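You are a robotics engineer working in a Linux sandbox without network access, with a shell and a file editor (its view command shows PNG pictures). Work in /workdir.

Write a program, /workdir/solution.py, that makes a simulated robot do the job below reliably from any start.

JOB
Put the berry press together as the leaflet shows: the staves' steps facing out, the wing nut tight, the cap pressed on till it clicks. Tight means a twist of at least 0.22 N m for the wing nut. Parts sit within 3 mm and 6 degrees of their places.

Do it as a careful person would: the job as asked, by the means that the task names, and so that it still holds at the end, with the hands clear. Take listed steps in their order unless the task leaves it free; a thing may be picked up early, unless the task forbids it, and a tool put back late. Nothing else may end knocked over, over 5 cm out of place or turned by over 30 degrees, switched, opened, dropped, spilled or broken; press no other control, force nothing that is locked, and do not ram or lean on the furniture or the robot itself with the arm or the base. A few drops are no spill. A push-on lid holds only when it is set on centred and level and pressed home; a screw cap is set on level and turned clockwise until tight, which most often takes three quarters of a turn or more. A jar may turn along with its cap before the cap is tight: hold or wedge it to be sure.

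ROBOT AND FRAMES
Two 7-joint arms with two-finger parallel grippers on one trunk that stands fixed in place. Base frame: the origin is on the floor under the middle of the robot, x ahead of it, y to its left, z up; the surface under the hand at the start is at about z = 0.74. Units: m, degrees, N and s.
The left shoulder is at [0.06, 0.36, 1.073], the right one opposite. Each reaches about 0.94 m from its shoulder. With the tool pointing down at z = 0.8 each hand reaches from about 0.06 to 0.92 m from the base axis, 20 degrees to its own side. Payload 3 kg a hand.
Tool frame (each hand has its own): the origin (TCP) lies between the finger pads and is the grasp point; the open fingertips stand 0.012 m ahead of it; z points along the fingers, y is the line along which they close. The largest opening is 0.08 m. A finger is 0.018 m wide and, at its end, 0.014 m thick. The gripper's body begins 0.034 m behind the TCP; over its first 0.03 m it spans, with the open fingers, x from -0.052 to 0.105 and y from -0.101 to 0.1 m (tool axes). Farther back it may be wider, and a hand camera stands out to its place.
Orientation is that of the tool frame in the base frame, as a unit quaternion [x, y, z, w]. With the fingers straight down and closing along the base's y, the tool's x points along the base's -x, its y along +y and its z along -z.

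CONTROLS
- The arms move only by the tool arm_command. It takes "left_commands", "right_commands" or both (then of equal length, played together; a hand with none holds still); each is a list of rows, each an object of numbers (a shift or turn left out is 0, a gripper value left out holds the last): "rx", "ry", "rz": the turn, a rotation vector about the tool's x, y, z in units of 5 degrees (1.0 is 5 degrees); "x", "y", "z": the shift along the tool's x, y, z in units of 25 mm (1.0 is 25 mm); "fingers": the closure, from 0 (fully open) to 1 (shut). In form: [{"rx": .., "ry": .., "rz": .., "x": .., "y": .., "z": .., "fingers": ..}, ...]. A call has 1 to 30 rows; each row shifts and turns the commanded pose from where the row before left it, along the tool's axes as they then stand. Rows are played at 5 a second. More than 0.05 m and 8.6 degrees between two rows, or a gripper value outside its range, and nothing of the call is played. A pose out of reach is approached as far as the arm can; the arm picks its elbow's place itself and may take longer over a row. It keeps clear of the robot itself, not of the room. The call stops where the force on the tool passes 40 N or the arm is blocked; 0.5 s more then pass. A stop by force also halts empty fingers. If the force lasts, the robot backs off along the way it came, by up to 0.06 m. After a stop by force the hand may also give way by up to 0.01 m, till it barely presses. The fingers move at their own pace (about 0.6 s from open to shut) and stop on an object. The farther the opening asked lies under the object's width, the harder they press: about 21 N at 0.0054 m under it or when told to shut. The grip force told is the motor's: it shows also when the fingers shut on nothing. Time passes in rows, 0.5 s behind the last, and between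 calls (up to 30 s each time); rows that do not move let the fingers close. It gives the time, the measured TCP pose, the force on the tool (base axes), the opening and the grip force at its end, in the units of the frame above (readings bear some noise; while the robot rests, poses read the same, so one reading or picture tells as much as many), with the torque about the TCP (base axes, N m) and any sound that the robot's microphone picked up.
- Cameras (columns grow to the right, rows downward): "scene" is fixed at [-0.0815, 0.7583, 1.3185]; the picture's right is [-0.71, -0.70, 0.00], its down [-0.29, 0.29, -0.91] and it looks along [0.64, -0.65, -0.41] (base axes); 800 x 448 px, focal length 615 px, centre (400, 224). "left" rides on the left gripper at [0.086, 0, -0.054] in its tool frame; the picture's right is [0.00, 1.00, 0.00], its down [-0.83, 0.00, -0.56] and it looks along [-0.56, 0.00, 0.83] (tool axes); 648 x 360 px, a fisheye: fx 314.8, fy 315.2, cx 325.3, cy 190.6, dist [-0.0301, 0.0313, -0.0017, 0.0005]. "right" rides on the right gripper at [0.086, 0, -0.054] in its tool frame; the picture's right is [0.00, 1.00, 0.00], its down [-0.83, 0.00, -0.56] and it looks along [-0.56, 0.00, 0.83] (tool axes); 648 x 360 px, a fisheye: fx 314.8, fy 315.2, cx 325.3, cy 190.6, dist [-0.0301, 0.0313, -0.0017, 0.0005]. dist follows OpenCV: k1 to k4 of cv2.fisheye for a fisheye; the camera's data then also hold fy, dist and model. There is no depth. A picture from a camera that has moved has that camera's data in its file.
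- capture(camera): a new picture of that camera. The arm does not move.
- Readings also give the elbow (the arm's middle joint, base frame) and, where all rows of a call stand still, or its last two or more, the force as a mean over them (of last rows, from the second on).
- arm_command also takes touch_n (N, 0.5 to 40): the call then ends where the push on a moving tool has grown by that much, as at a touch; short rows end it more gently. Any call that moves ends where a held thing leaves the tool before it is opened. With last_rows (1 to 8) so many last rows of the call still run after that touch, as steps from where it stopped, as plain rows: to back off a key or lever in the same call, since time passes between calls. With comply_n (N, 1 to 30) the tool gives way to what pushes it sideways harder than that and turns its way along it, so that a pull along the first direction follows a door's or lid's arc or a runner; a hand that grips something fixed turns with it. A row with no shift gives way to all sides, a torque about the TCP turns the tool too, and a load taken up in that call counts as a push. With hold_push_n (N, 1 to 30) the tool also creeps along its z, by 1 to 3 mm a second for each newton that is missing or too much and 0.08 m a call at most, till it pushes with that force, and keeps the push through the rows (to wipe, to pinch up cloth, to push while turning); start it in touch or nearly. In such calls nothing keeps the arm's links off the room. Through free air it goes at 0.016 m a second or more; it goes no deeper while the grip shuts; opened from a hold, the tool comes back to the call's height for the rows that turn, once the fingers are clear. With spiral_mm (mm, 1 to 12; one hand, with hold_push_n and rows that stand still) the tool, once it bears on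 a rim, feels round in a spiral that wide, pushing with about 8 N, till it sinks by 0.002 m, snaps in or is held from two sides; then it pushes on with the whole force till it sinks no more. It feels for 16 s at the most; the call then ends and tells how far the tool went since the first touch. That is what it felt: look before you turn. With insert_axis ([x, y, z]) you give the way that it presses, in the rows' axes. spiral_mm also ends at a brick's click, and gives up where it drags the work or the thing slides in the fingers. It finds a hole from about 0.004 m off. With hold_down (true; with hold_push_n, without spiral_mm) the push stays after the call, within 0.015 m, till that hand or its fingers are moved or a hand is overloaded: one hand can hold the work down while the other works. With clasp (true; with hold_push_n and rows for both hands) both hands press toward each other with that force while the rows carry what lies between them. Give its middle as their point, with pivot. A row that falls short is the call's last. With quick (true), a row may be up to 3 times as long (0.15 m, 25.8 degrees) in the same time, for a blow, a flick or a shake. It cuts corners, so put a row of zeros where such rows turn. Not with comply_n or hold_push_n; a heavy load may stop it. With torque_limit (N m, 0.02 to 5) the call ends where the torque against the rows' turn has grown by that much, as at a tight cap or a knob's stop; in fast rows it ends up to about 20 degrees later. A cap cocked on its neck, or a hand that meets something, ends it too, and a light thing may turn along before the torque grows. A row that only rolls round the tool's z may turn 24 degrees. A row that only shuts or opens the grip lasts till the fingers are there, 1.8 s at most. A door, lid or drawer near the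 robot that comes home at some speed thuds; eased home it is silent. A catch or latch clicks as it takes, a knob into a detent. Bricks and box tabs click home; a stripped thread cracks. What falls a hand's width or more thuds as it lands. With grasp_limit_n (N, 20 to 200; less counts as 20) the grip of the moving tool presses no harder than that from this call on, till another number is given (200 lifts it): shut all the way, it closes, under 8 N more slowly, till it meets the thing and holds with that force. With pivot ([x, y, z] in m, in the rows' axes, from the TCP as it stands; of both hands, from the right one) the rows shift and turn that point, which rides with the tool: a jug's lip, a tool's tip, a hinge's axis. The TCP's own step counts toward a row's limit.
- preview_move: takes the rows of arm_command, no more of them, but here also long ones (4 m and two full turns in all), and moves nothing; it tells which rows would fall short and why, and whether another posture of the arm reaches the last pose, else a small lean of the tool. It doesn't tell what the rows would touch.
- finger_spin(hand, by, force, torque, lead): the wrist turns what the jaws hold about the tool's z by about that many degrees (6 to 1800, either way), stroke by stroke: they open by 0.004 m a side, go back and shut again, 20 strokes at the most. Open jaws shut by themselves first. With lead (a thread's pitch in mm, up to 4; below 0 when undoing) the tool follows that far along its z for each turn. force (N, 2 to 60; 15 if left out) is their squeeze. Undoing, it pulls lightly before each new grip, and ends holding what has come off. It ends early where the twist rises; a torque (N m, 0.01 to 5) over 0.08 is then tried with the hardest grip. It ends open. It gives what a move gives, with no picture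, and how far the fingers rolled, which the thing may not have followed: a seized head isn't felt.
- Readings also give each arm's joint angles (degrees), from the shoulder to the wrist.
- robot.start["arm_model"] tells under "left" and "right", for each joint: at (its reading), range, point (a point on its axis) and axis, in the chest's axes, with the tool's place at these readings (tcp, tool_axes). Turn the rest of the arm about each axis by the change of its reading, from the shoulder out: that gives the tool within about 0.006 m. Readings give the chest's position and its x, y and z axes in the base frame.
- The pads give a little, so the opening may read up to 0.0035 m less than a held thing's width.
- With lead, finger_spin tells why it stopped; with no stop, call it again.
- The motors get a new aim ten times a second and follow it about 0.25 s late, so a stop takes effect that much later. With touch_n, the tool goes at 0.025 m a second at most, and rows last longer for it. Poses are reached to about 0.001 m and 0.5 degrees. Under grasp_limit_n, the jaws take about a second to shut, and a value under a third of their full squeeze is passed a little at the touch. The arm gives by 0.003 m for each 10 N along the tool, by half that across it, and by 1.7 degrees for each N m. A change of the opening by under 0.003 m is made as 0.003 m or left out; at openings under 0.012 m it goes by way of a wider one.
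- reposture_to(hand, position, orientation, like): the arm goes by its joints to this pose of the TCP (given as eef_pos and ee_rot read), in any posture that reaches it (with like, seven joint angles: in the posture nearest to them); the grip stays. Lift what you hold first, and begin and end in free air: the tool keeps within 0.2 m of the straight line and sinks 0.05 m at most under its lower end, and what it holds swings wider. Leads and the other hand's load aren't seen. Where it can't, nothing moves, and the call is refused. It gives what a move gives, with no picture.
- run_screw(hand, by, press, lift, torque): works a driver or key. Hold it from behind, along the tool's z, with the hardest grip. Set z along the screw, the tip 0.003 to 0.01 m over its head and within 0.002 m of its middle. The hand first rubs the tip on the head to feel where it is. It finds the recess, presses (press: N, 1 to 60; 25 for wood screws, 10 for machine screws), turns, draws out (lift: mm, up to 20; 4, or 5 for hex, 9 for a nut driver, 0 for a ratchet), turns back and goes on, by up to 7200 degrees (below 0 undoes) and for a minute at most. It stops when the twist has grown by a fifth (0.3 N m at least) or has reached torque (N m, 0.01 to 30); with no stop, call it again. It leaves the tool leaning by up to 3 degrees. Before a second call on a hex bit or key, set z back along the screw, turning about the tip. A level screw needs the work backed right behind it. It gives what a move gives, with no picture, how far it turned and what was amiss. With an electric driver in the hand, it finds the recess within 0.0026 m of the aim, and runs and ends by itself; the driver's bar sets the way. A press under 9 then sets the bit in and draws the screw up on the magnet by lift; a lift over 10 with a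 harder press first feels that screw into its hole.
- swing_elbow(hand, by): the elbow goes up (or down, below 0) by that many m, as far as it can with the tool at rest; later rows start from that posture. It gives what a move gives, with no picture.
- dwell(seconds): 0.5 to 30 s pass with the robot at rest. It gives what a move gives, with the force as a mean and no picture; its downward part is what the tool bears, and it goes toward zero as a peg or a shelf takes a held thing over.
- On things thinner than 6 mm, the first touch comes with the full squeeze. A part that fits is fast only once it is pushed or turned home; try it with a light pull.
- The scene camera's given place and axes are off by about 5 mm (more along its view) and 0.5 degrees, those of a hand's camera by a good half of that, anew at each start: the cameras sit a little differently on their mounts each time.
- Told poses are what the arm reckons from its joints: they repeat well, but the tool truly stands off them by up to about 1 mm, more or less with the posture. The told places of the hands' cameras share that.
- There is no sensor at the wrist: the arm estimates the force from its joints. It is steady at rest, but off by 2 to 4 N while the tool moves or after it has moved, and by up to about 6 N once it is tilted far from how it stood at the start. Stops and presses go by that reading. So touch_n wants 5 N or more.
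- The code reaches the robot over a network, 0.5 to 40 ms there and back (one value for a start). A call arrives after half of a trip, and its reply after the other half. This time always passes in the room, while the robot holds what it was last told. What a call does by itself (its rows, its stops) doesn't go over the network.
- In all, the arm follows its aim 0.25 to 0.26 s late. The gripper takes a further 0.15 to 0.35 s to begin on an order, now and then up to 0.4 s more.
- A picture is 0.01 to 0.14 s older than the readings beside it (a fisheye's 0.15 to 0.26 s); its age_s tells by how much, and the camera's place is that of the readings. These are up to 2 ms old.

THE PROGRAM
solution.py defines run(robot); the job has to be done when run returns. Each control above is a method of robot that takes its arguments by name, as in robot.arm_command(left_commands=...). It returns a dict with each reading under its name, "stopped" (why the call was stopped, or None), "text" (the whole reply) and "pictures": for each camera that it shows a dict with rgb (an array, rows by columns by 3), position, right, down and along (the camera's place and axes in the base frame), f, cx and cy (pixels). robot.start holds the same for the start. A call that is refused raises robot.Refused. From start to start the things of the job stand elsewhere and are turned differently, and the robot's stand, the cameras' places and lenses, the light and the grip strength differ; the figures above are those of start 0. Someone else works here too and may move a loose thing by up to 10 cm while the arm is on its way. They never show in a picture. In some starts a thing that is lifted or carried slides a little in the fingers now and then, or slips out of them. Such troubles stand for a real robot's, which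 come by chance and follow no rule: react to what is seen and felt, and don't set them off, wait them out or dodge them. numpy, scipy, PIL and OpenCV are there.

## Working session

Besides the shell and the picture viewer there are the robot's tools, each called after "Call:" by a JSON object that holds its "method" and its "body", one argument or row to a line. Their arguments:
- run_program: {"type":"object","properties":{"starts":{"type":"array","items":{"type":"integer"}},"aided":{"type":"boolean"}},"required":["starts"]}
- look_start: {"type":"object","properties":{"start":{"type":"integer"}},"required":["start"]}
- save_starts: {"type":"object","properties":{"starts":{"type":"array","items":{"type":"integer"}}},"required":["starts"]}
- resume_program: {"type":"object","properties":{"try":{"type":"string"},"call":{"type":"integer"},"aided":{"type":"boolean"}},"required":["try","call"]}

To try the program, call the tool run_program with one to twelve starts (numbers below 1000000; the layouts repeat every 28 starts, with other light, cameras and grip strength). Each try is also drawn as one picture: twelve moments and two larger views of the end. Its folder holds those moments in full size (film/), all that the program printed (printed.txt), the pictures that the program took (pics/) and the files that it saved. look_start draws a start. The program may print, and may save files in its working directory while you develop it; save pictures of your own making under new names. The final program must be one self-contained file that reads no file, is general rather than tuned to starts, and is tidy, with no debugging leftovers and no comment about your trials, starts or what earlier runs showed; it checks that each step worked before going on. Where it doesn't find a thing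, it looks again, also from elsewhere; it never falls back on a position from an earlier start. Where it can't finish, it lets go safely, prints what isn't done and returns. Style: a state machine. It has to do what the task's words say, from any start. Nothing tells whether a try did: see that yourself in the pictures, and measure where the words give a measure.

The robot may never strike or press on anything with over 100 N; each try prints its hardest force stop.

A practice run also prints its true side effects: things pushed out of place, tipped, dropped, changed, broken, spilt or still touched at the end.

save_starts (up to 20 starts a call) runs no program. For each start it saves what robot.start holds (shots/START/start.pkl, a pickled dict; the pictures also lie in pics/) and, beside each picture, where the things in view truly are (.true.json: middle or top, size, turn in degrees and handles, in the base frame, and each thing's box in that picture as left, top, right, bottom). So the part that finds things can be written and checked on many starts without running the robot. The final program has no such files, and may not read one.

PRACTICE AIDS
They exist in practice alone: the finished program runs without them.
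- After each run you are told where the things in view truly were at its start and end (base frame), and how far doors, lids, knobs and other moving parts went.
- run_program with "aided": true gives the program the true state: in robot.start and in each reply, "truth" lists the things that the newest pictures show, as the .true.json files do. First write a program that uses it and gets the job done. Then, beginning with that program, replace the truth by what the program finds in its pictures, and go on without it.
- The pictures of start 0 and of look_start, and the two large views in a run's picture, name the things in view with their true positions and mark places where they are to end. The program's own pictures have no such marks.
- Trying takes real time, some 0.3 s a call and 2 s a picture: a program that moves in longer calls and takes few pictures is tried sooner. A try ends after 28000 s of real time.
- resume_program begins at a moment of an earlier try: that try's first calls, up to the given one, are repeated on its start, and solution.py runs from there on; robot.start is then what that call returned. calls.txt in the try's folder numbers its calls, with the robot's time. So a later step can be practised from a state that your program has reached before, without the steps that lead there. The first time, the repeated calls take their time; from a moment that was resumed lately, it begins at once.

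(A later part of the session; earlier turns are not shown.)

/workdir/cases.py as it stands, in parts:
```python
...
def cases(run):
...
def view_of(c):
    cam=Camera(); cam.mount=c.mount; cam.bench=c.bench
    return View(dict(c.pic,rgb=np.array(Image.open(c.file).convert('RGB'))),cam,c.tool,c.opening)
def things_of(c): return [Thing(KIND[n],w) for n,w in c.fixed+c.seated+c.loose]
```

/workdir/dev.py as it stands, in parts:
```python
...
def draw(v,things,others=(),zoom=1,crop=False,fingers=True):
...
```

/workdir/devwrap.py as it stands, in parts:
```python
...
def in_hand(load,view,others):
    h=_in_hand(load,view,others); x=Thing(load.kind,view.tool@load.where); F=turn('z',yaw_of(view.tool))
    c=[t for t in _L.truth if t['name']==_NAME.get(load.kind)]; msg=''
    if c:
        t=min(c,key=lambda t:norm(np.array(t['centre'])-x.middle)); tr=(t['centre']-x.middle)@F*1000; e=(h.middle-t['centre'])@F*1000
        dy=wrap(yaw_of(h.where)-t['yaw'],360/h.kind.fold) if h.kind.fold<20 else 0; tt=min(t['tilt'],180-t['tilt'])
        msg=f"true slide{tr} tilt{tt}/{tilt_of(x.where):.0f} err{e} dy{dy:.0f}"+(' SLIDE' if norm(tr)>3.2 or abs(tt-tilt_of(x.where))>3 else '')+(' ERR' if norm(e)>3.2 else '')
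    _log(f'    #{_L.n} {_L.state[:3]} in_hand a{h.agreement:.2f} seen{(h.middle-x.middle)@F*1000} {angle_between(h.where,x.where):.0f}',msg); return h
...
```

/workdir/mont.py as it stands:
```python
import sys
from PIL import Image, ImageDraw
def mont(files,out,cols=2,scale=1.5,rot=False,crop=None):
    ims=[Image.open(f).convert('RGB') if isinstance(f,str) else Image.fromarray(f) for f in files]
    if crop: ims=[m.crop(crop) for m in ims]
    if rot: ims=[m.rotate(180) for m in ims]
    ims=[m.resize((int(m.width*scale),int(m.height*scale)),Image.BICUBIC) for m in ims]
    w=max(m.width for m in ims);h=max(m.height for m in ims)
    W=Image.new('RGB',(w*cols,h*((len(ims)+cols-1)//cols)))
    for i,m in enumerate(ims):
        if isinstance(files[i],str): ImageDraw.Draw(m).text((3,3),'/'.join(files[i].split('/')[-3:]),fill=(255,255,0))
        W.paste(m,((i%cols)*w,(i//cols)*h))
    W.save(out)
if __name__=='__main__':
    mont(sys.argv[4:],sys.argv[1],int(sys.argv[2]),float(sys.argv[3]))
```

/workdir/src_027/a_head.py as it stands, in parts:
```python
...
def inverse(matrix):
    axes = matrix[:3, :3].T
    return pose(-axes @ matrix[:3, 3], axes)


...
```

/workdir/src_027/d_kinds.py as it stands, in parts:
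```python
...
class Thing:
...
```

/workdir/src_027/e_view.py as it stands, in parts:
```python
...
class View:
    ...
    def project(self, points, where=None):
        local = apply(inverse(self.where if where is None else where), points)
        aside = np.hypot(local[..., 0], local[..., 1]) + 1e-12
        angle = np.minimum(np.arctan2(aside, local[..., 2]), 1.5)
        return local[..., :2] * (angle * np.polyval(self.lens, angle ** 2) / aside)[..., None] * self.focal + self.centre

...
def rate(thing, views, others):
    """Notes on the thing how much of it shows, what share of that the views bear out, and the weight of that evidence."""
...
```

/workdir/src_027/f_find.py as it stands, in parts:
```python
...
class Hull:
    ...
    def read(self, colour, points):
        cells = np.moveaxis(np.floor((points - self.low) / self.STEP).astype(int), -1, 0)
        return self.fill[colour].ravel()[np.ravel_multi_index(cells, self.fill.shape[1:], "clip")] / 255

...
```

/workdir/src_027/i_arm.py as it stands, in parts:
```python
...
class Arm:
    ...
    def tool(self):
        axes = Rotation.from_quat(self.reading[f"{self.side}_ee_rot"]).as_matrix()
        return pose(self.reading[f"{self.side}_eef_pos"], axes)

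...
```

```bash
cd /workdir; ls runs | tail -8; for s in 31 33; do echo == $s; grep -n -B6 -A6 FAILED runs/027_start$s/log.txt | cut -c1-260; done
```

```text
026_start44
026_start50
027_start31
027_start33
027_start35
027_start37
027_start39
027_start41
== 31
124-  turn_nut #340 t816.1 e[1.  0.9 0.5] dy-1 tilt0/0 true[680. -50. 901.] stalledFalse turn_nut
125-    # 343  the torque grew by the amount asked; the com  [680.1 -50.4 904.2] F [1.7, 2.0, -0.8] T [-1.28, 0.71, -0.34] op 0.0683
126-  turn_nut #345 t826.6 e[1.  0.9 0.6] dy-1 tilt0/0 true[680. -50. 901.] stalledTrue turn_nut
127-    # 348  the torque grew by the amount asked; the com  [680.3 -50.7 904.2] F [-1.8, -1.2, 2.2] T [-0.59, 0.53, -0.46] op 0.0679
128-  turn_nut #350 t833.1 e[1.  0.9 0.6] dy-2 tilt0/0 true[680. -50. 901.] stalledTrue choose
129-choose #350 t833.1 cap [ 721.5 -499.   749. ] right w22 l0 z14 c0.8 cpu2.2
130:approach #352 t844.0 FAILED Mishap the arm fell short of its aim
131-  recover #352 t844.0 
132-  survey #389 t901.4 
133-    #389 seated wing nut True a0.63 sh0.78 d[ 0.1 -0.3 -0.2] 0.5 e[1.  0.9 0.6] dy-1 tilt0/0 true[680. -50. 901.]
134-  take_stock #389 t901.4 rack:0.64 cap:0.57
135-choose #389 t901.4 cap [ 720.9 -499.   749. ] right w22 l0 z14 c0.8 cpu2.1
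136-  approach #394 t921.1 e[0.9 1.6 0. ] dy0 tilt0/0 true[ 720. -500.  749.] h115
== 33
120-  turn_nut #339 t821.3 e[-0.2  0.3 -0.1] dy1 tilt0/0 true[680.  50. 901.] stalledFalse turn_nut
121-    # 342  the torque grew by the amount asked; the com  [679.   50.1 904. ] F [-1.1, 0.7, 0.1] T [-0.78, 0.34, -0.21] op 0.0682
122-  turn_nut #344 t831.3 e[-0.2  0.3  0.5] dy-1 tilt0/0 true[680.  50. 901.] stalledTrue turn_nut
123-    # 347  the torque grew by the amount asked; the com  [679.9  50.1 904.1] F [0.9, 1.1, 0.1] T [0.59, -0.15, 0.06] op 0.068
124-  turn_nut #349 t837.9 e[-0.2  0.3  0.5] dy-1 tilt0/0 true[680.  50. 901.] stalledTrue choose
125-choose #349 t837.9 cap [ 684.6 -356.   749. ] right w22 l0 z14 c0.8 cpu1.8
126:approach #350 t845.3 FAILED Mishap the arm fell short of its aim
127-  recover #350 t845.3 
128-  survey #387 t903.9 
129-    #387 seated wing nut True a0.61 sh0.78 d[-0.3 -0.2  0.1] 1.7 e[-0.2  0.3  0.5] dy-0 tilt0/0 true[680.  50. 901.]
130-  take_stock #387 t903.9 rack:0.67 cap:0.63
131-choose #387 t903.9 cap [ 684.6 -355.9  749. ] right w22 l0 z14 c0.8 cpu1.7
132-  approach #392 t922.3 e[-0.2 -0.2  0. ] dy0 tilt0/0 true[ 685. -355.  749.] h115
```

```bash
cd /workdir; grep -c . runs/027_start35/log.txt; grep -n -E "choose|FAILED|SLIDE|ERR|#.*(touch|push|left)|take_stock" runs/027_start35/log.txt | cut -c1-230 | head -90
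```

```text
287
2:  take_stock #40 t64.2 rack:0.62 sock:0.64 pres:0.79 top :0.73 stav:0.61 stav:0.62 stav:0.69 stav:0.68 stav:0.61 stav:0.65 stav:0.69 stav:0.63 spac:0.71 spac:0.73 wing:0.74 wash:0.75 cap:0.60
3:choose #40 t64.2 socket ring [ 717.3 -181.4  752. ] right w18 l40 z21 c8.6 cpu1.6
10:choose #57 t141.3 stave [720.8 118.8 787.5] left w34 l0 z92 c1.3 cpu1.5
15:    #72 let in_hand a0.35 seen[-5.8  1.4  6.9] 1 true slide[ 0.   0.4 -0.2] tilt0/0 err[-5.8  1.   7.1] dy-0 ERR
17:choose #75 t185.5 stave [657.1 137.9 787.5] right w34 l0 z92 c0.8 cpu1.8
22:    #90 let in_hand a0.86 seen[-6.  -0.   7.4] 0 true slide[-0.1  0.3  1.4] tilt1/0 err[-5.9 -0.3  6. ] dy-1 ERR
24:choose #93 t228.6 stave [804.5  66.4 787.5] left w34 l12 z92 c2.9 cpu1.9
58:try_again #143 t303.9 FAILED Mishap the stave won't go in
66:  take_stock #189 t380.5 rack:0.66 pres:0.80 top :0.76 stav:0.73 stav:0.68 stav:0.65 stav:0.67 stav:0.69 stav:0.70 spac:0.74 spac:0.72 wing:0.73 wash:0.72 cap:0.63
67:choose #189 t380.5 stave [851.8 180.  787.5] left w34 l12 z92 c2.3 cpu2.2
71:    #200 ins in_hand a0.76 seen[-0.2  2.1 -7. ] 8 true slide[-0.2  0.1 -1. ] tilt0/0 err[ 0.  2. -6.] dy-7 ERR
74:    #203 lin in_hand a0.77 seen[0.5 0.2 6.7] 4 true slide[ 0.8 -1.7  6. ] tilt0/0 err[-0.3  1.9  0.7] dy-11 SLIDE
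101:try_again #237 t465.0 FAILED Mishap the stave won't go in
108:  take_stock #283 t542.2 rack:0.64 pres:0.78 top :0.75 stav:0.70 stav:0.66 stav:0.63 stav:0.66 stav:0.64 stav:0.61 spac:0.74 spac:0.73 wing:0.74 wash:0.76 cap:0.62
109:choose #283 t542.2 stave [482.  374.6 787.5] left w34 l0 z92 c0.8 cpu1.4
116:choose #300 t594.0 stave [560.6  21.1 787.5] left w34 l0 z92 c0.9 cpu1.4
123:choose #313 t623.1 stave [ 594.3 -126.6  787.5] right w34 l0 z98 c3.3 cpu5.4
130:choose #329 t660.3 stave [643.1 442.6 787.5] left w34 l0 z98 c3.3 cpu3.9
137:choose #345 t695.0 stave [493.9  58.7 787.5] left w34 l0 z98 c3.2 cpu5.3
144:choose #358 t727.6 stave [580.5 325.4 787.5] left w34 l0 z98 c3.6 cpu3.0
147:    # 363  the held thing left the tool; the commanded   [579.5 327.  956.1] F [-0.6, 0.6, 0.8] T [-0.01, -0.17, 0.07] op 0.0
148:carry #363 t744.6 FAILED Slip the part slipped out of the fingers
158:  take_stock #401 t803.2 rack:0.64 pres:0.81 top :0.73 stav:0.81([651.6 358.8 745.5] tilt90) spac:0.72 spac:0.73 wing:0.75 wash:0.75 cap:0.61
159:choose #401 t803.2 stave STAGE [651.6 358.8 745.5] left w34 l90 z12 c13.7 cpu1.2
162:    # 409  the held thing left the tool; the commanded  thud [608.9 348.8 874.1] F [-1.0, -0.9, 1.4] T [-0.07, -0.19, 0.03] op 0.0
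163:carry #409 t842.1 FAILED Slip the part slipped out of the fingers
173:  take_stock #447 t899.4 rack:0.63 pres:0.81 top :0.73 stav:0.79([631.4 373.8 745.5] tilt90) spac:0.68 spac:0.73 wing:0.75 wash:0.77 cap:0.60
174:choose #447 t899.4 stave STAGE [631.4 373.8 745.5] left w34 l45 z92 c6.3 cpu2.5
187:  take_stock #501 t1015.0 rack:0.65 pres:0.79 top :0.74 stav:0.65 spac:0.71 spac:0.75 wing:0.70 wash:0.74 cap:0.59
188:choose #501 t1015.0 stave [605.5 499.6 787.5] left w34 l0 z98 c3.6 cpu2.4
195:choose #517 t1060.7 top hoop [ 852.6 -401.1  749. ] right w14 l0 z14 c4.0 cpu0.7
202:choose #535 t1102.5 pressing plate [541.3 183.2 766. ] left w32 l0 z54 c2.1 cpu7.1
209:choose #553 t1147.4 spacer [939.7 387.  752. ] left w48 l35 z25 c7.7 cpu2.1
220:    #572 lin in_hand a0.56 seen[-0.   0.3  4.8] 0 true slide[-1.8 -0.2  0.8] tilt15/0 err[1.7 0.6 4. ] dy0 SLIDE ERR
221:    #574 ins in_hand a0.57 seen[ 0.   0.1 -0.1] 0 true slide[-2.1 -0.9 -4.4] tilt15/0 err[2.1 1.  4.3] dy0 SLIDE ERR
224:    #577 lin in_hand a0.52 seen[-0.   0.3 -0. ] 0 true slide[-2.2 -0.7 -4.1] tilt15/0 err[2.1 1.  4.1] dy0 SLIDE ERR
225:    #579 ins in_hand a0.56 seen[0.  0.1 0.2] 0 true slide[-1.8 -1.  -4. ] tilt15/1 err[1.9 1.1 4.2] dy0 SLIDE ERR
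228:    #582 lin in_hand a0.55 seen[-0.   0.  -0.5] 0 true slide[-1.4 -0.4 -4.3] tilt16/1 err[1.3 0.4 3.9] dy0 SLIDE ERR
229:    #584 ins in_hand a0.54 seen[ 0.1  0.1 -0.7] 0 true slide[-1.5 -0.6 -4.5] tilt16/0 err[1.6 0.7 3.8] dy0 SLIDE ERR
232:    #587 lin in_hand a0.51 seen[ 0.  -0.2 -0.9] 0 true slide[-1.5 -1.3 -5.1] tilt16/0 err[1.5 1.  4.3] dy0 SLIDE ERR
233:    #589 ins in_hand a0.53 seen[ 0.  -0.  -0.7] 0 true slide[-1.4 -0.5 -4. ] tilt16/0 err[1.4 0.4 3.3] dy0 SLIDE ERR
236:    #592 lin in_hand a0.53 seen[ 0.1 -0.1 -0.5] 0 true slide[-1.6 -1.  -4.2] tilt16/0 err[1.7 0.9 3.7] dy0 SLIDE ERR
237:    #594 ins in_hand a0.54 seen[ 0.1 -0.3 -0.5] 0 true slide[-1.5 -1.1 -4.7] tilt16/0 err[1.5 0.8 4.2] dy0 SLIDE ERR
238:    #596 let in_hand a0.51 seen[-0.   0.2 -2.3] 0 true slide[-2.5 -0.9 -4.8] tilt4/0 err[2.5 1.1 2.6] dy0 SLIDE ERR
240:choose #599 t1225.4 spacer [781.8 500.7 752. ] left w48 l0 z25 c0.9 cpu4.2
247:choose #616 t1264.3 washer [ 542.5 -382.6  744. ] right w38 l0 z14 c1.7 cpu2.0
254:choose #632 t1298.3 wing nut [ 520.3 -114.6  750. ] right w32 l0 z16 c0.4 cpu1.1
259:    #643 let in_hand a0.58 seen[-0.1  0.5  0.4] 1 true slide[ 0.2 -0.  -0.5] tilt4/1 err[-0.4  0.5  0.9] dy-0 SLIDE
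276:  turn_nut #718 t1530.5 e[ 0.7 -0.8  1.2] dy-2 tilt0/0 true[680.   0. 901.] stalledTrue choose
277:choose #718 t1530.5 cap [ 679.  -325.4  749. ] right w22 l0 z14 c0.9 cpu2.2
```

```bash
cd /workdir; sed -n '10,108p' runs/027_start35/log.txt | cut -c1-200
```

```text
choose #57 t141.3 stave [720.8 118.8 787.5] left w34 l0 z92 c1.3 cpu1.5
  approach #63 t158.9 e[-0.3 -0.5  0.5] dy-0 tilt0/0 true[720. 119. 787.] h75
  pick #65 t165.2 op33.2
    #68 lin in_hand a0.83 seen[-0.1  0.7  1.2] 0 true slide[ 0.1  0.3 -0.3] tilt1/0 err[-0.2  0.4  1.4] dy-0
    #70 ins in_hand a0.63 seen[-0.   0.9  1.4] 1 true slide[0.8 0.5 0.2] tilt1/0 err[-0.9  0.4  1.2] dy0
    #72 let in_hand a0.35 seen[-5.8  1.4  6.9] 1 true slide[ 0.   0.4 -0.2] tilt0/0 err[-5.8  1.   7.1] dy-0 ERR
    #75 seated stave True a0.92 sh0.31 d[-0.4 -0.3  0.3] 0.7 e[-0.3 -1.3 -0.5] dy-0 tilt0/0 true[681. -55. 827.]
choose #75 t185.5 stave [657.1 137.9 787.5] right w34 l0 z92 c0.8 cpu1.8
  approach #82 t205.7 e[-0.1 -1.2  0.5] dy-0 tilt0/0 true[657. 139. 787.] h75
  pick #84 t211.9 op33.3
    #86 lin in_hand a0.92 seen[0.1 1.7 2. ] 1 true slide[0.5 0.2 0.5] tilt1/0 err[-0.3  1.5  1.5] dy1
    #88 ins in_hand a0.84 seen[-0.1  1.   2.4] 1 true slide[0.6 0.6 0.6] tilt0/0 err[-0.7  0.4  1.8] dy1
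    #90 let in_hand a0.86 seen[-6.  -0.   7.4] 0 true slide[-0.1  0.3  1.4] tilt1/0 err[-5.9 -0.3  6. ] dy-1 ERR
    #93 seated stave True a0.93 sh0.32 d[1.  0.1 0.5] 0.6 e[-0.3 -0.3 -0.5] dy-0 tilt0/0 true[681.  55. 827.]
choose #93 t228.6 stave [804.5  66.4 787.5] left w34 l12 z92 c2.9 cpu1.9
  approach #100 t246.5 e[-0.1 -0.7  0.5] dy0 tilt0/0 true[804.  67. 787.] h75
  pick #102 t252.1 op33.3
    #104 lin in_hand a0.89 seen[-0.4  0.7  1.6] 0 true slide[-0.8 -0.5  0.1] tilt0/0 err[0.4 1.2 1.5] dy0
    #106 ins in_hand a0.91 seen[-0.4  1.1  2.4] 8 true slide[-0.1 -0.7  0.4] tilt1/0 err[-0.4  1.8  2. ] dy-8
    # 107  the force on the tool changed by as much as   [733.   -0.8 890.3] F [-0.2, 0.0, 1.0] T [-0.05, -0.06, -0.04] op 0.0333
  try_again #108 t263.1 
    #109 lin in_hand a0.86 seen[ 0.2 -0.1 -0.7] 1 true slide[-0.3 -1.6 -1.6] tilt1/0 err[0.5 1.5 0.9] dy-7
    #111 ins in_hand a0.89 seen[ 0.3 -0.1 -0.6] 2 true slide[-0.5 -1.7 -2. ] tilt1/0 err[0.8 1.6 1.4] dy-7
    # 112  the force on the tool changed by as much as   [733.   -0.7 890.3] F [0.4, -1.2, 1.9] T [0.1, 0.06, 0.14] op 0.0333
  try_again #113 t268.6 
    #114 lin in_hand a0.86 seen[ 0.2  0.3 -0.4] 3 true slide[-0.3 -1.3 -2.1] tilt1/0 err[0.5 1.7 1.8] dy-11
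    #116 ins in_hand a0.90 seen[ 0.5 -0.2 -0.6] 3 true slide[-0.3 -1.1 -1.7] tilt1/0 err[0.9 0.9 1.1] dy-6
    # 117  the force on the tool changed by as much as   [732.2  -0.9 890.5] F [0.3, -0.3, 1.1] T [0.0, 0.01, 0.14] op 0.0333
  try_again #118 t274.8 
    #119 lin in_hand a0.87 seen[ 0.2 -0.  -0.4] 0 true slide[-0.1 -1.6 -2.2] tilt1/1 err[0.3 1.6 1.8] dy-8
    #121 ins in_hand a0.83 seen[0.3 0.2 0. ] 3 true slide[ 0.1 -1.9 -1.9] tilt1/0 err[0.2 2.1 2. ] dy-11
    # 122  the force on the tool changed by as much as   [734.    0.1 890.3] F [0.5, -0.3, 0.9] T [-0.02, 0.05, 0.03] op 0.0333
  try_again #123 t280.6 
    #124 lin in_hand a0.87 seen[ 0.6  0.1 -0.3] 2 true slide[ 0.5 -1.8 -2.2] tilt2/0 err[0.1 1.9 1.9] dy-6
    #126 ins in_hand a0.84 seen[ 0.4  0.3 -0.2] 3 true slide[ 0.8 -1.8 -2.5] tilt1/1 err[-0.3  2.1  2.2] dy-11
    # 127  the force on the tool changed by as much as   [733.3  -1.9 890.3] F [0.1, -0.7, 1.4] T [0.09, -0.04, -0.02] op 0.0333
  try_again #128 t286.8 
    #129 lin in_hand a0.85 seen[ 0.9 -0.2 -0.6] 2 true slide[ 0.4 -1.6 -2.3] tilt2/1 err[0.5 1.4 1.7] dy-6
    #131 ins in_hand a0.88 seen[ 0.5  0.2 -0.1] 1 true slide[ 0.7 -1.8 -1.8] tilt1/1 err[-0.1  1.9  1.8] dy-8
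    # 132  the force on the tool changed by as much as   [733.5   0.2 890.1] F [0.6, -0.5, 0.8] T [0.06, 0.01, -0.02] op 0.0333
  try_again #133 t292.6 
    #134 lin in_hand a0.88 seen[ 0.7  0.2 -0.3] 1 true slide[ 0.6 -2.1 -1.5] tilt2/1 err[0.1 2.2 1.3] dy-8
    #136 ins in_hand a0.86 seen[ 0.4  0.  -0.3] 1 true slide[ 0.5 -1.2 -1.6] tilt2/1 err[-0.1  1.3  1.3] dy-8
    # 137  the force on the tool changed by as much as   [731.6  -0.6 890.2] F [0.4, -0.6, 0.9] T [-0.03, 0.1, 0.02] op 0.0333
  try_again #138 t298.2 
    #139 lin in_hand a0.83 seen[ 0.1  0.4 -0.1] 0 true slide[ 1.5 -1.5 -1.4] tilt3/0 err[-1.5  1.9  1.3] dy-8
    #141 ins in_hand a0.86 seen[0.1 0.3 0.1] 0 true slide[ 1.5 -1.5 -1.6] tilt3/0 err[-1.4  1.8  1.8] dy-8
    # 142  the force on the tool changed by as much as   [735.3  -0.3 889.9] F [-0.8, -0.7, 1.5] T [0.12, -0.05, 0.08] op 0.0333
try_again #143 t303.9 FAILED Mishap the stave won't go in
  recover #143 t303.9 
    #146 lin in_hand a0.77 seen[ 1.3 -0.9  0.3] 2 true slide[ 1.8 -1.5 -1. ] tilt3/0 err[-0.5  0.6  1.3] dy-6
    #148 ins in_hand a0.87 seen[ 0.4  0.2 -0.1] 2 true slide[ 0.2 -1.1 -2.3] tilt2/0 err[0.2 1.2 2.2] dy-4
    # 149  the force on the tool changed by as much as   [482.2 375.6 831.4] F [-0.6, 0.5, 0.9] T [-0.07, -0.09, 0.09] op 0.0333
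  survey #189 t380.5 
    #189 seated stave True a0.65 sh1.00 d[ 0.6 -0.6  1.3] 0.3 e[ 0.7 -0.3 -0.5] dy1 tilt0/0 true[680. -56. 827.]
    #189 seated stave True a0.68 sh1.00 d[ 0.1 -0.3  1.1] 0.8 e[-0.3 -0.3 -0.5] dy-0 tilt0/0 true[681.  55. 827.]
  take_stock #189 t380.5 rack:0.66 pres:0.80 top :0.76 stav:0.73 stav:0.68 stav:0.65 stav:0.67 stav:0.69 stav:0.70 spac:0.74 spac:0.72 wing:0.73 wash:0.72 cap:0.63
choose #189 t380.5 stave [851.8 180.  787.5] left w34 l12 z92 c2.3 cpu2.2
  approach #194 t407.9 e[-0.5 -0.7  0.5] dy1 tilt0/0 true[851. 180. 787.] h76
  pick #196 t413.7 op33.2
    #198 lin in_hand a0.97 seen[ 0.2  1.4 -0.1] 1 true slide[ 0.6  0.8 -0.8] tilt0/0 err[-0.5  0.6  0.7] dy0
    #200 ins in_hand a0.76 seen[-0.2  2.1 -7. ] 8 true slide[-0.2  0.1 -1. ] tilt0/0 err[ 0.  2. -6.] dy-7 ERR
    # 201  the force on the tool changed by as much as   [734.1  -0.4 891.1] F [-1.0, -0.4, 1.2] T [0.01, -0.16, 0.02] op 0.0332
  try_again #202 t425.0 
    #203 lin in_hand a0.77 seen[0.5 0.2 6.7] 4 true slide[ 0.8 -1.7  6. ] tilt0/0 err[-0.3  1.9  0.7] dy-11 SLIDE
    #205 ins in_hand a0.87 seen[-0.1 -0.1  0.2] 3 true slide[-0.2 -2.2 -0.5] tilt0/0 err[0.1 2.1 0.7] dy-7
    # 206  the force on the tool changed by as much as   [731.4   0.7 892.1] F [-0.3, 0.2, 1.3] T [0.01, 0.0, 0.0] op 0.0332
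  try_again #207 t431.1 
    #208 lin in_hand a0.88 seen[-0.1 -0.6  0.2] 3 true slide[ 0.6 -2.4 -0.4] tilt0/0 err[-0.7  1.8  0.6] dy-8
    #210 ins in_hand a0.87 seen[ 0.  -0.6  0.1] 3 true slide[ 0.4 -1.9 -1. ] tilt0/0 err[-0.4  1.3  1.1] dy-8
    # 211  the force on the tool changed by as much as   [732.   -1.4 891.8] F [0.3, -0.2, 1.1] T [0.02, -0.08, 0.01] op 0.0332
  try_again #212 t436.7 
    #213 lin in_hand a0.86 seen[ 0.1 -0.1  0.4] 3 true slide[ 0.3 -1.7 -1. ] tilt0/0 err[-0.2  1.6  1.4] dy-8
    #215 ins in_hand a0.88 seen[ 0.1 -0.6  0.6] 3 true slide[ 0.7 -1.9 -1. ] tilt0/0 err[-0.6  1.3  1.6] dy-8
    # 216  the force on the tool changed by as much as   [734.4   0.7 891.2] F [0.2, 0.5, 1.5] T [-0.01, 0.02, 0.03] op 0.0332
  try_again #217 t442.5 
    #218 lin in_hand a0.87 seen[-0.1 -0.3  0.4] 3 true slide[ 0.9 -1.8 -0.4] tilt0/0 err[-1.   1.5  0.8] dy-8
    #220 ins in_hand a0.89 seen[ 0.2 -0.5  0.2] 3 true slide[ 0.6 -1.8 -1. ] tilt0/0 err[-0.5  1.2  1.2] dy-7
    # 221  the force on the tool changed by as much as   [731.6  -2.2 891.6] F [0.5, -0.8, 1.8] T [0.13, -0.05, 0.08] op 0.0332
  try_again #222 t448.1 
    #223 lin in_hand a0.86 seen[ 0.1 -0.5  0.4] 3 true slide[ 0.7 -2.1 -0.5] tilt0/1 err[-0.7  1.6  1. ] dy-8
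    #225 ins in_hand a0.86 seen[-0.  -0.3  0.7] 3 true slide[ 0.5 -2.3 -0.9] tilt0/0 err[-0.6  2.   1.6] dy-7
    # 226  the force on the tool changed by as much as   [733.2   0.5 891.8] F [-0.5, -0.4, 1.3] T [0.02, -0.07, 0.09] op 0.0332
  try_again #227 t453.8 
    #228 lin in_hand a0.88 seen[ 0.  -0.6  0.7] 3 true slide[ 0.5 -2.2 -0.5] tilt1/0 err[-0.4  1.6  1.2] dy-7
    #230 ins in_hand a0.87 seen[ 0.3 -0.4  0.8] 3 true slide[ 0.4 -2.2 -0.6] tilt1/0 err[-0.1  1.9  1.4] dy-8
    # 231  the force on the tool changed by as much as   [730.7  -0.2 891.9] F [0.5, -1.0, 0.3] T [0.12, -0.03, -0.03] op 0.0332
  try_again #232 t459.3 
    #233 lin in_hand a0.86 seen[ 0.6 -0.5  0.8] 3 true slide[ 1.  -2.3 -0.3] tilt1/1 err[-0.4  1.8  1.1] dy-7
    #235 ins in_hand a0.84 seen[ 0.5 -0.7  0.5] 3 true slide[ 1.2 -2.8 -0.5] tilt0/1 err[-0.8  2.1  1.1] dy-8
    # 236  the force on the tool changed by as much as   [734.8   0.2 891.1] F [0.1, 0.0, 1.5] T [0.08, -0.27, 0.12] op 0.0332
try_again #237 t465.0 FAILED Mishap the stave won't go in
  recover #237 t465.0 
    #239 lin in_hand a0.85 seen[ 0.5 -0.9  0.4] 5 true slide[ 0.8 -2.2 -0.6] tilt1/0 err[-0.4  1.3  1. ] dy-6
    #241 ins in_hand a0.87 seen[ 0.6 -0.6  0.5] 5 true slide[ 1.6 -2.2 -0.7] tilt1/1 err[-1.   1.6  1.2] dy-6
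  survey #283 t542.2 
    #283 seated stave True a0.65 sh1.00 d[ 0.4 -0.5  1. ] 0.3 e[ 0.7 -0.3 -0.5] dy-0 tilt0/0 true[680. -56. 827.]
    #283 seated stave True a0.66 sh1.00 d[-0.5 -0.2  0.7] 0.5 e[ 0.7 -0.3 -0.5] dy-0 tilt0/0 true[680.  55. 827.]
  take_stock #283 t542.2 rack:0.64 pres:0.78 top :0.75 stav:0.70 stav:0.66 stav:0.63 stav:0.66 stav:0.64 stav:0.61 spac:0.74 spac:0.73 wing:0.74 wash:0.76 cap:0.62
```

```bash
cd /workdir; grep -n -E "choose|FAILED|SLIDE|ERR|#.*(touch|push|left)" runs/027_start39/log.txt | cut -c1-200 | head -60; echo; grep -n -E "choose|FAILED|SLIDE|ERR|#.*(touch|push|left)" runs/027_start41/log.txt | cut -c1-180 | head -50
```

```text
3:choose #40 t64.2 socket ring [ 446.3 -206.2  752. ] right w18 l40 z21 c8.4 cpu1.5
10:choose #57 t130.8 stave [838.6 102.2 787.5] left w34 l12 z92 c2.2 cpu1.3
17:choose #73 t164.1 stave [791.2 -40.2 787.5] right w34 l0 z92 c2.8 cpu1.9
22:    #86 let in_hand a0.41 seen[ 1.8 -0.1  7.8] 10 true slide[0.9 0.  0.1] tilt0/0 err[ 0.9 -0.1  7.7] dy2 ERR
28:choose #95 t207.4 stave [706.5 350.5 787.5] left w34 l0 z92 c0.8 cpu1.4
35:choose #113 t249.4 stave [845.4 314.1 787.5] left w34 l0 z98 c3.6 cpu2.8
42:choose #128 t288.1 stave [572.  311.5 787.5] left w34 l0 z98 c3.3 cpu3.1
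49:choose #141 t315.9 stave [646.5 283.7 787.5] left w34 l0 z98 c4.0 cpu3.5
56:choose #154 t346.0 stave [464.1 -61.3 787.5] right w34 l0 z98 c3.5 cpu6.0
63:choose #172 t389.2 stave [558.4 256.5 787.5] left w8 l12 z98 c6.4 cpu3.0
67:line_up #182 t418.4 FAILED Mishap the stave has slid too far in the fingers
80:choose #229 t498.0 stave [630.1 399.6 787.5] left w34 l12 z98 c5.2 cpu3.0
87:choose #245 t548.7 top hoop [ 485.4 -596.9  749. ] right w14 l0 z14 c3.3 cpu1.0
90:    #256 lin in_hand a0.84 seen[ 0.1 -0.3  3. ] 0 true slide[ 0.7 -0.3 -0.5] tilt0/0 err[-0.6  0.   3.5] dy1 ERR
91:    #258 ins in_hand a0.80 seen[0.  0.2 0.2] 0 true slide[ 1.2  0.3 -4.2] tilt0/0 err[-1.2 -0.1  4.4] dy-0 SLIDE ERR
92:    #260 let in_hand a0.82 seen[0.1 0.2 0.1] 0 true slide[ 1.1 -0.4 -3.8] tilt0/0 err[-1.   0.6  4. ] dy-0 SLIDE ERR
94:choose #263 t587.5 pressing plate [459.4 105.3 766. ] right w32 l0 z54 c2.1 cpu7.0
96:pick #269 t609.6 FAILED Mishap the fingers didn't close on the pressing plate
101:choose #309 t669.4 pressing plate [514.2 163.1 766. ] right w32 l0 z54 c2.1 cpu7.9
108:choose #326 t727.0 spacer [552.7 -27.9 752. ] left w48 l0 z25 c2.1 cpu9.1
115:choose #342 t770.2 spacer [626.6 163.8 752. ] right w48 l0 z25 c0.9 cpu3.5
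122:choose #358 t811.6 washer [ 704.6 -336.6  744. ] right w38 l0 z14 c1.2 cpu2.5
129:choose #372 t841.0 wing nut [ 651.9 -272.9  750. ] right w68 l0 z14 c2.9 cpu0.8
152:  turn_nut #461 t1069.1 e[0.2 0.  1.5] dy-2 tilt0/0 true[ 680. -100.  901.] stalledTrue choose
153:choose #461 t1069.1 cap [ 775.4 -436.5  749. ] right w22 l0 z14 c1.0 cpu2.3

3:choose #40 t64.0 socket ring [ 581.3 -368.8  752. ] right w18 l40 z22 c8.3 cpu1.3
10:choose #56 t130.1 stave [881.3 278.2 787.5] left w34 l24 z92 c2.9 cpu0.8
17:choose #72 t165.0 stave [ 808.3 -191.   787.5] right w34 l0 z92 c0.6 cpu1.9
22:    #86 let in_hand a0.72 seen[-5.9 -1.7  7.8] 1 true slide[1.4 0.1 0.5] tilt1/0 err[-7.3 -1.8  7.4] dy0 ERR
24:choose #89 t200.1 stave [635.1 199.1 787.5] left w34 l0 z92 c0.8 cpu1.3
31:choose #106 t239.5 stave [676.5 389.7 787.5] left w34 l0 z98 c3.5 cpu3.3
38:choose #120 t276.8 stave [564.1 -10.8 787.5] right w34 l0 z98 c3.4 cpu6.2
57:choose #153 t336.8 stave [801.2 321.4 787.5] left w34 l0 z98 c3.5 cpu2.6
64:choose #171 t378.9 stave [623.   35.  787.5] right w34 l0 z98 c3.2 cpu5.0
71:choose #188 t421.2 stave [659.2 342.5 787.5] left w34 l12 z98 c5.2 cpu2.2
76:insert #200 t452.0 FAILED Mishap the stave isn't seen in the fingers
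89:choose #247 t532.9 stave [406.6 273.4 787.5] left w34 l12 z98 c5.9 cpu2.3
94:insert #259 t582.7 FAILED Mishap the stave isn't seen in the fingers
107:choose #307 t671.7 stave [406.9 274.  787.5] left w34 l12 z98 c5.9 cpu2.5
112:insert #319 t723.2 FAILED Mishap the stave isn't seen in the fingers
125:choose #367 t812.4 stave [405.9 274.  787.5] left w34 l12 z98 c5.9 cpu2.3
130:insert #379 t861.9 FAILED Mishap the stave isn't seen in the fingers
143:choose #427 t950.5 stave [405.5 273.9 787.5] left w34 l12 z98 c5.9 cpu2.2
148:insert #439 t999.3 FAILED Mishap the stave isn't seen in the fingers
161:choose #487 t1087.9 stave [405.2 273.1 787.5] left w34 l12 z98 c6.0 cpu2.1
166:insert #498 t1135.6 FAILED Mishap the stave isn't seen in the fingers
179:choose #546 t1224.0 stave [407.  273.5 787.5] left w34 l12 z98 c5.9 cpu2.2
184:insert #558 t1272.5 FAILED Mishap the stave isn't seen in the fingers
197:choose #606 t1361.1 stave [405.8 273.2 787.5] left w34 l12 z98 c5.9 cpu2.2
202:insert #618 t1410.5 FAILED Mishap the stave isn't seen in the fingers
215:choose #666 t1499.6 stave [405.4 273.4 787.5] left w34 l12 z98 c5.9 cpu2.4
220:insert #678 t1549.2 FAILED Mishap the stave isn't seen in the fingers
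233:choose #726 t1637.9 stave [407.5 272.7 787.5] left w34 l12 z98 c5.9 cpu2.3
238:insert #738 t1687.0 FAILED Mishap the stave isn't seen in the fingers
251:choose #786 t1776.1 stave [405.6 273.3 787.5] left w34 l12 z98 c5.9 cpu2.3
256:insert #798 t1826.0 FAILED Mishap the stave isn't seen in the fingers
269:choose #846 t1915.0 stave [405.7 273.6 787.5] left w34 l12 z98 c5.9 cpu2.7
274:insert #857 t1965.5 FAILED Mishap the stave isn't seen in the fingers
287:choose #905 t2054.3 stave [405.4 273.8 787.5] left w34 l12 z98 c6.0 cpu2.3
292:insert #917 t2104.5 FAILED Mishap the stave isn't seen in the fingers
305:choose #965 t2193.2 stave [407.5 273.6 787.5] left w34 l12 z98 c5.9 cpu2.2
310:insert #976 t2240.7 FAILED Mishap the stave isn't seen in the fingers
323:choose #1024 t2329.6 stave [405.8 273.4 787.5] left w34 l12 z98 c5.9 cpu2.2
330:choose #1041 t2386.3 top hoop [ 939.3 -372.   749. ] right w14 l12 z15 c4.0 cpu0.6
337:choose #1059 t2427.4 pressing plate [450.9 -84.4 766. ] right w32 l0 z54 c2.1 cpu7.0
344:choose #1074 t2466.5 spacer [554.3 184.2 752. ] right w48 l0 z25 c2.1 cpu7.4
351:choose #1088 t2507.8 spacer [570.6 324.7 752. ] left w48 l0 z25 c0.9 cpu3.4
358:choose #1105 t2543.6 washer [ 605.9 -544.4  744. ] right w38 l0 z14 c1.2 cpu2.2
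365:choose #1121 t2577.5 wing nut [ 770.2 -558.9  750. ] right w32 l0 z16 c0.3 cpu1.0
388:  turn_nut #1213 t2827.0 e[0.8 0.2 1.1] dy-6 tilt0/0 true[ 680. -100.  901.] stalledTrue choose
389:choose #1213 t2827.0 cap [ 600.3 -224.1  749. ] right w22 l0 z14 c1.7 cpu3.4
```

```bash
cd /workdir; cat cases.py dev.py tl.py | head -120; ls runs/027_start35 | head -20; cat t9.py
```

```text
import os; os.environ['OPENBLAS_NUM_THREADS']='1'
exec(open('/workdir/dev.py').read())
from PIL import Image
import types
def cases(run):
    out=[]; f=open(f'/workdir/runs/{run}/cases.pkl','rb')
    try:
        while True: out.append(types.SimpleNamespace(**pickle.load(f),run=run))
    except EOFError: pass
    files=sorted(glob.glob(f'/workdir/runs/{run}/pics/*_*.png'),key=lambda p:int(os.path.basename(p).split('_')[0])); files=[p for p in files if not os.path.basename(p).startswith('000')]
    for c,p in zip(out,files): c.file=p; assert c.side in p
    last={c.side:c.mount for c in out}
    for c in out:
        if c.state=='locate': c.mount=last[c.side]
    return out
def view_of(c):
    cam=Camera(); cam.mount=c.mount; cam.bench=c.bench
    return View(dict(c.pic,rgb=np.array(Image.open(c.file).convert('RGB'))),cam,c.tool,c.opening)
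def things_of(c): return [Thing(KIND[n],w) for n,w in c.fixed+c.seated+c.loose]
import glob,pickle,time,sys
for _f in sorted(glob.glob('/workdir/src/*.py')): exec(compile(open(_f).read(),_f,'exec'))
np.set_printoptions(suppress=True,precision=2,linewidth=200)
from mont import mont
def load(run,tag='',cams=None):
    cams=cams or {h:Camera() for h in('left','right')}; V=[]
    for f in sorted(glob.glob(f'/workdir/runs/{run}/cap_*{tag}.pkl')):
        d=pickle.load(open(f,'rb')); h=d['hand']; r=d['r']
        v=View(d['pic'],cams[h],pose(r[h+'_eef_pos'],Rotation.from_quat(r[h+'_ee_rot']).as_matrix()),r[h+'_opening']); v.d=d; v.hand=h; v.name=f; V.append(v)
    return V,cams
PAL=np.array([(128,128,128),(0,0,255),(255,0,0),(255,160,0),(160,0,200),(255,255,0),(0,200,0)],float)
def labels(v): return (np.tensordot(v.colours.astype(np.float32)/255,PAL,(0,0))).clip(0,255).astype(np.uint8)
def draw(v,things,others=(),zoom=1,crop=False,fingers=True):
    im=cv2.resize(v.image.clip(0,255).astype(np.uint8),None,fx=zoom,fy=zoom,interpolation=cv2.INTER_CUBIC); ps=[]
    for t in things:
        o=Outline(v,t,[x for x in [*things,*others] if x is not t]+(v.fingers if fingers else []))
        if not len(o.points): continue
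        p=np.round((v.project(apply(t.where,o.points))+.5)*zoom-.5).astype(int); ps.append(p); im[p[:,1],p[:,0]]=(0,255,255)
        if zoom>1: im[p[:,1]+1,p[:,0]]=im[p[:,1],p[:,0]+1]=(0,255,255)
    if crop and ps:
        p=np.concatenate(ps); lo=np.maximum(p.min(0)-crop,0); hi=p.max(0)+crop; im=im[lo[1]:hi[1],lo[0]:hi[0]]
    return im
NAME={RING:'socket ring',STAVE:'oak stave',HOOP:'top hoop',PLATE:'pressing plate',SPACER:'spacer block',WASHER:'thrust washer',NUT:'wing nut',CAP:'spindle cap'}
def terr(t,T):
    c=[x for x in T if x['name']==NAME[t.kind]]
    if not c: return None
    x=min(c,key=lambda x:norm(np.array(x['centre'])-t.middle)); e=(t.middle-x['centre'])*1000
    dy=wrap(yaw_of(t.where)-x['yaw'],360/t.kind.fold) if t.kind.fold<20 else 0
    return e,dy,tilt_of(t.where)-x['tilt']
KIND={k.name:k for k in(BASE,RACK,LEAFLET,WALLS,RING,STAVE,HOOP,PLATE,SPACER,WASHER,NUT,CAP)}
def world(s):
    V,cams=load(f'022_start{s}'); m,W=pickle.load(open(f'/workdir/world{s}.pkl','rb'))
    for h in cams: cams[h].mount=m[h]
    T=list({(x['name'],tuple(x['centre'])):x for v in V for x in v.d['truth']}.values())
    return V,[Thing(KIND[n],w) for n,w in W],T
def from_truth(T):
    out=[]; K={v:k for k,v in NAME.items()}
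    for x in T:
        k=K[x['name']]; R=turn('z',x['yaw'])
        if x['tilt']>45: R=turn('z',x['yaw'])@(turn('y',90) if x['centre'][2]<.75 else turn('y',90)@turn('z',90))
        out.append(Thing(k,k.resting(R,*x['centre'][:2])))
    return out
import json,pickle,numpy as np
def truth(s):
    T={}
    for c in ['scene','left','right']:
        for t in json.load(open(f'/workdir/shots/{s}/pics/000_{c}.true.json'))['things']:
            T[(t['name'],tuple(t['centre']))]=t
    return list(T.values())
def start(s): return pickle.load(open(f'/workdir/shots/{s}/start.pkl','rb'))
calls.txt
cases.pkl
film
film.png
log.txt
pics
printed.txt
rec.pkl
solution.py
world_040.pkl
world_057.pkl
world_075.pkl
world_093.pkl
world_189.pkl
world_283.pkl
world_300.pkl
world_313.pkl
world_329.pkl
world_345.pkl
world_358.pkl
import os; os.environ['OPENBLAS_NUM_THREADS']='1'
exec(open('dev.py').read())
import tl,types
robot=types.SimpleNamespace(start=tl.start(0))
def settle(t):
    k=t.kind; best=None
    for tw in same_poses(k):
        A=(t.where@tw)[:3,:3]
        for r in k.rests:
            a=np.arccos(np.clip(A[2]@r[2],-1,1))
            if best is None or a<best[0]-1e-6: best=(a,A,r)
    a,A,r=best; t.where=k.resting(Rotation.from_rotvec(unit(np.cross(A@r[2],UP))*a).as_matrix()@A,*t.middle[:2])
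def desc(p):
    g=p.grip; t=p.thing
    if not p.goal: return f"{t.kind.name[:3]}-DRAG:{p.arm.side[0]} l{180-tilt_of(p.pick):.0f} {((p.target-t.where)[:2,3]*1000).round()}"
    return f"{t.kind.name[:3]}{'' if p.goal.on_press else '-STAGE%.0f'%tilt_of(p.target)}:{p.arm.side[0]} w{g.width*1000:.0f} l{180-tilt_of(g.tool):.0f} z{g.tool[2,3]*1000:.0f} c{p.cost:.1f}"
def hard(J):
    built=built_press(J.base); J.hardness={t:hardness(J.arms,t,[t,*J.fixed,*built[:last_step(t.kind)]]) for t in J.loose if t.kind in GRIPS}
def step(J):
    J.choose(); p=J.trip; t=p.thing; d=desc(p); J.loose.remove(t); t.where=p.target
    if p.goal and p.goal.on_press: J.seated.append(t)
    else: J.loose.append(t); settle(t); hard(J)
    return d
def job(K):
    J=Job(robot); J.base=K[0]; J.fixed=K[:3]; J.loose=K[3:]; J.tight=True; return J
def dry(K,name,upto=0,brief=True):
    J=job(K); t0=time.time(); hard(J); out=[]
    while len(J.wanting)>upto and J.trips<25:
        try: d=step(J)
        except Mishap as m: out.append(f'STUCK {m} {[(t.middle*1000).round() for t in J.loose if t.kind is J.wanting[0]]}'); break
        if not brief or '-' in d[:5] or (J.trip.cost>6 and d[:3]!='soc'): out.append(d)
    print(name,J.trips,'|'.join(out),round(time.time()-t0),flush=True); return J
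def wld(s): return [Thing(KIND[n],w) for n,w in pickle.load(open(f'/workdir/world{s}.pkl','rb'))[1]]
if __name__=='__main__':
  for s in sys.argv[1:]: dry(wld(s),s)
```

```bash
cd /workdir; cat mont.py; cat > v8.py <<'E'
exec(open('lib.py').read())
ims=[]
for a in sys.argv[1:]:
    r,ns=a.split(':'); C={c.n:c for c in cases(r)}
    for n in ns.split(','):
        c=C[int(n)]; v=view_of(c); k=KIND[c.trip['kind']]; O=things_of(c)
        L=Thing(k,inverse(c.trip['hold'])); h=in_hand(L,v,O); x=Thing(k,c.tool@L.where)
        print(r,n,c.state,f'a{h.agreement:.2f} sh{h.shown:.2f} ev{h.evidence:.0f}',rate(x,[v],O).agreement)
        im=draw(v,[h],O,zoom=2); p=(v.project(h.middle)*2).astype(int); y0=int(np.clip(p[1]-260,0,720-440)); x0=int(np.clip(p[0]-200,0,1296-400))
        raw=cv2.resize(v.image.clip(0,255).astype(np.uint8),None,fx=2,fy=2,interpolation=cv2.INTER_CUBIC)
        ims.append(np.vstack([raw[y0:y0+440,x0:x0+400],im[y0:y0+440,x0:x0+400]]))
Image.fromarray(np.hstack(ims)).save('o.png')
E
python v8.py 027_start35:106,200,90 027_start41:200
```

```text
import sys
from PIL import Image, ImageDraw
def mont(files,out,cols=2,scale=1.5,rot=False,crop=None):
    ims=[Image.open(f).convert('RGB') if isinstance(f,str) else Image.fromarray(f) for f in files]
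    if crop: ims=[m.crop(crop) for m in ims]
    if rot: ims=[m.rotate(180) for m in ims]
    ims=[m.resize((int(m.width*scale),int(m.height*scale)),Image.BICUBIC) for m in ims]
    w=max(m.width for m in ims);h=max(m.height for m in ims)
    W=Image.new('RGB',(w*cols,h*((len(ims)+cols-1)//cols)))
    for i,m in enumerate(ims):
        if isinstance(files[i],str): ImageDraw.Draw(m).text((3,3),'/'.join(files[i].split('/')[-3:]),fill=(255,255,0))
        W.paste(m,((i%cols)*w,(i//cols)*h))
    W.save(out)
if __name__=='__main__':
    mont(sys.argv[4:],sys.argv[1],int(sys.argv[2]),float(sys.argv[3]))
027_start35 106 insert a0.91 sh0.16 ev213 0.7341524633849011
027_start35 200 insert a0.76 sh0.26 ev174 0.289109861180413
027_start35 90 let_go a0.86 sh0.02 ev69 0.2929219212421262
027_start41 200 insert a0.28 sh0.18 ev37 0.2478011270897454
```

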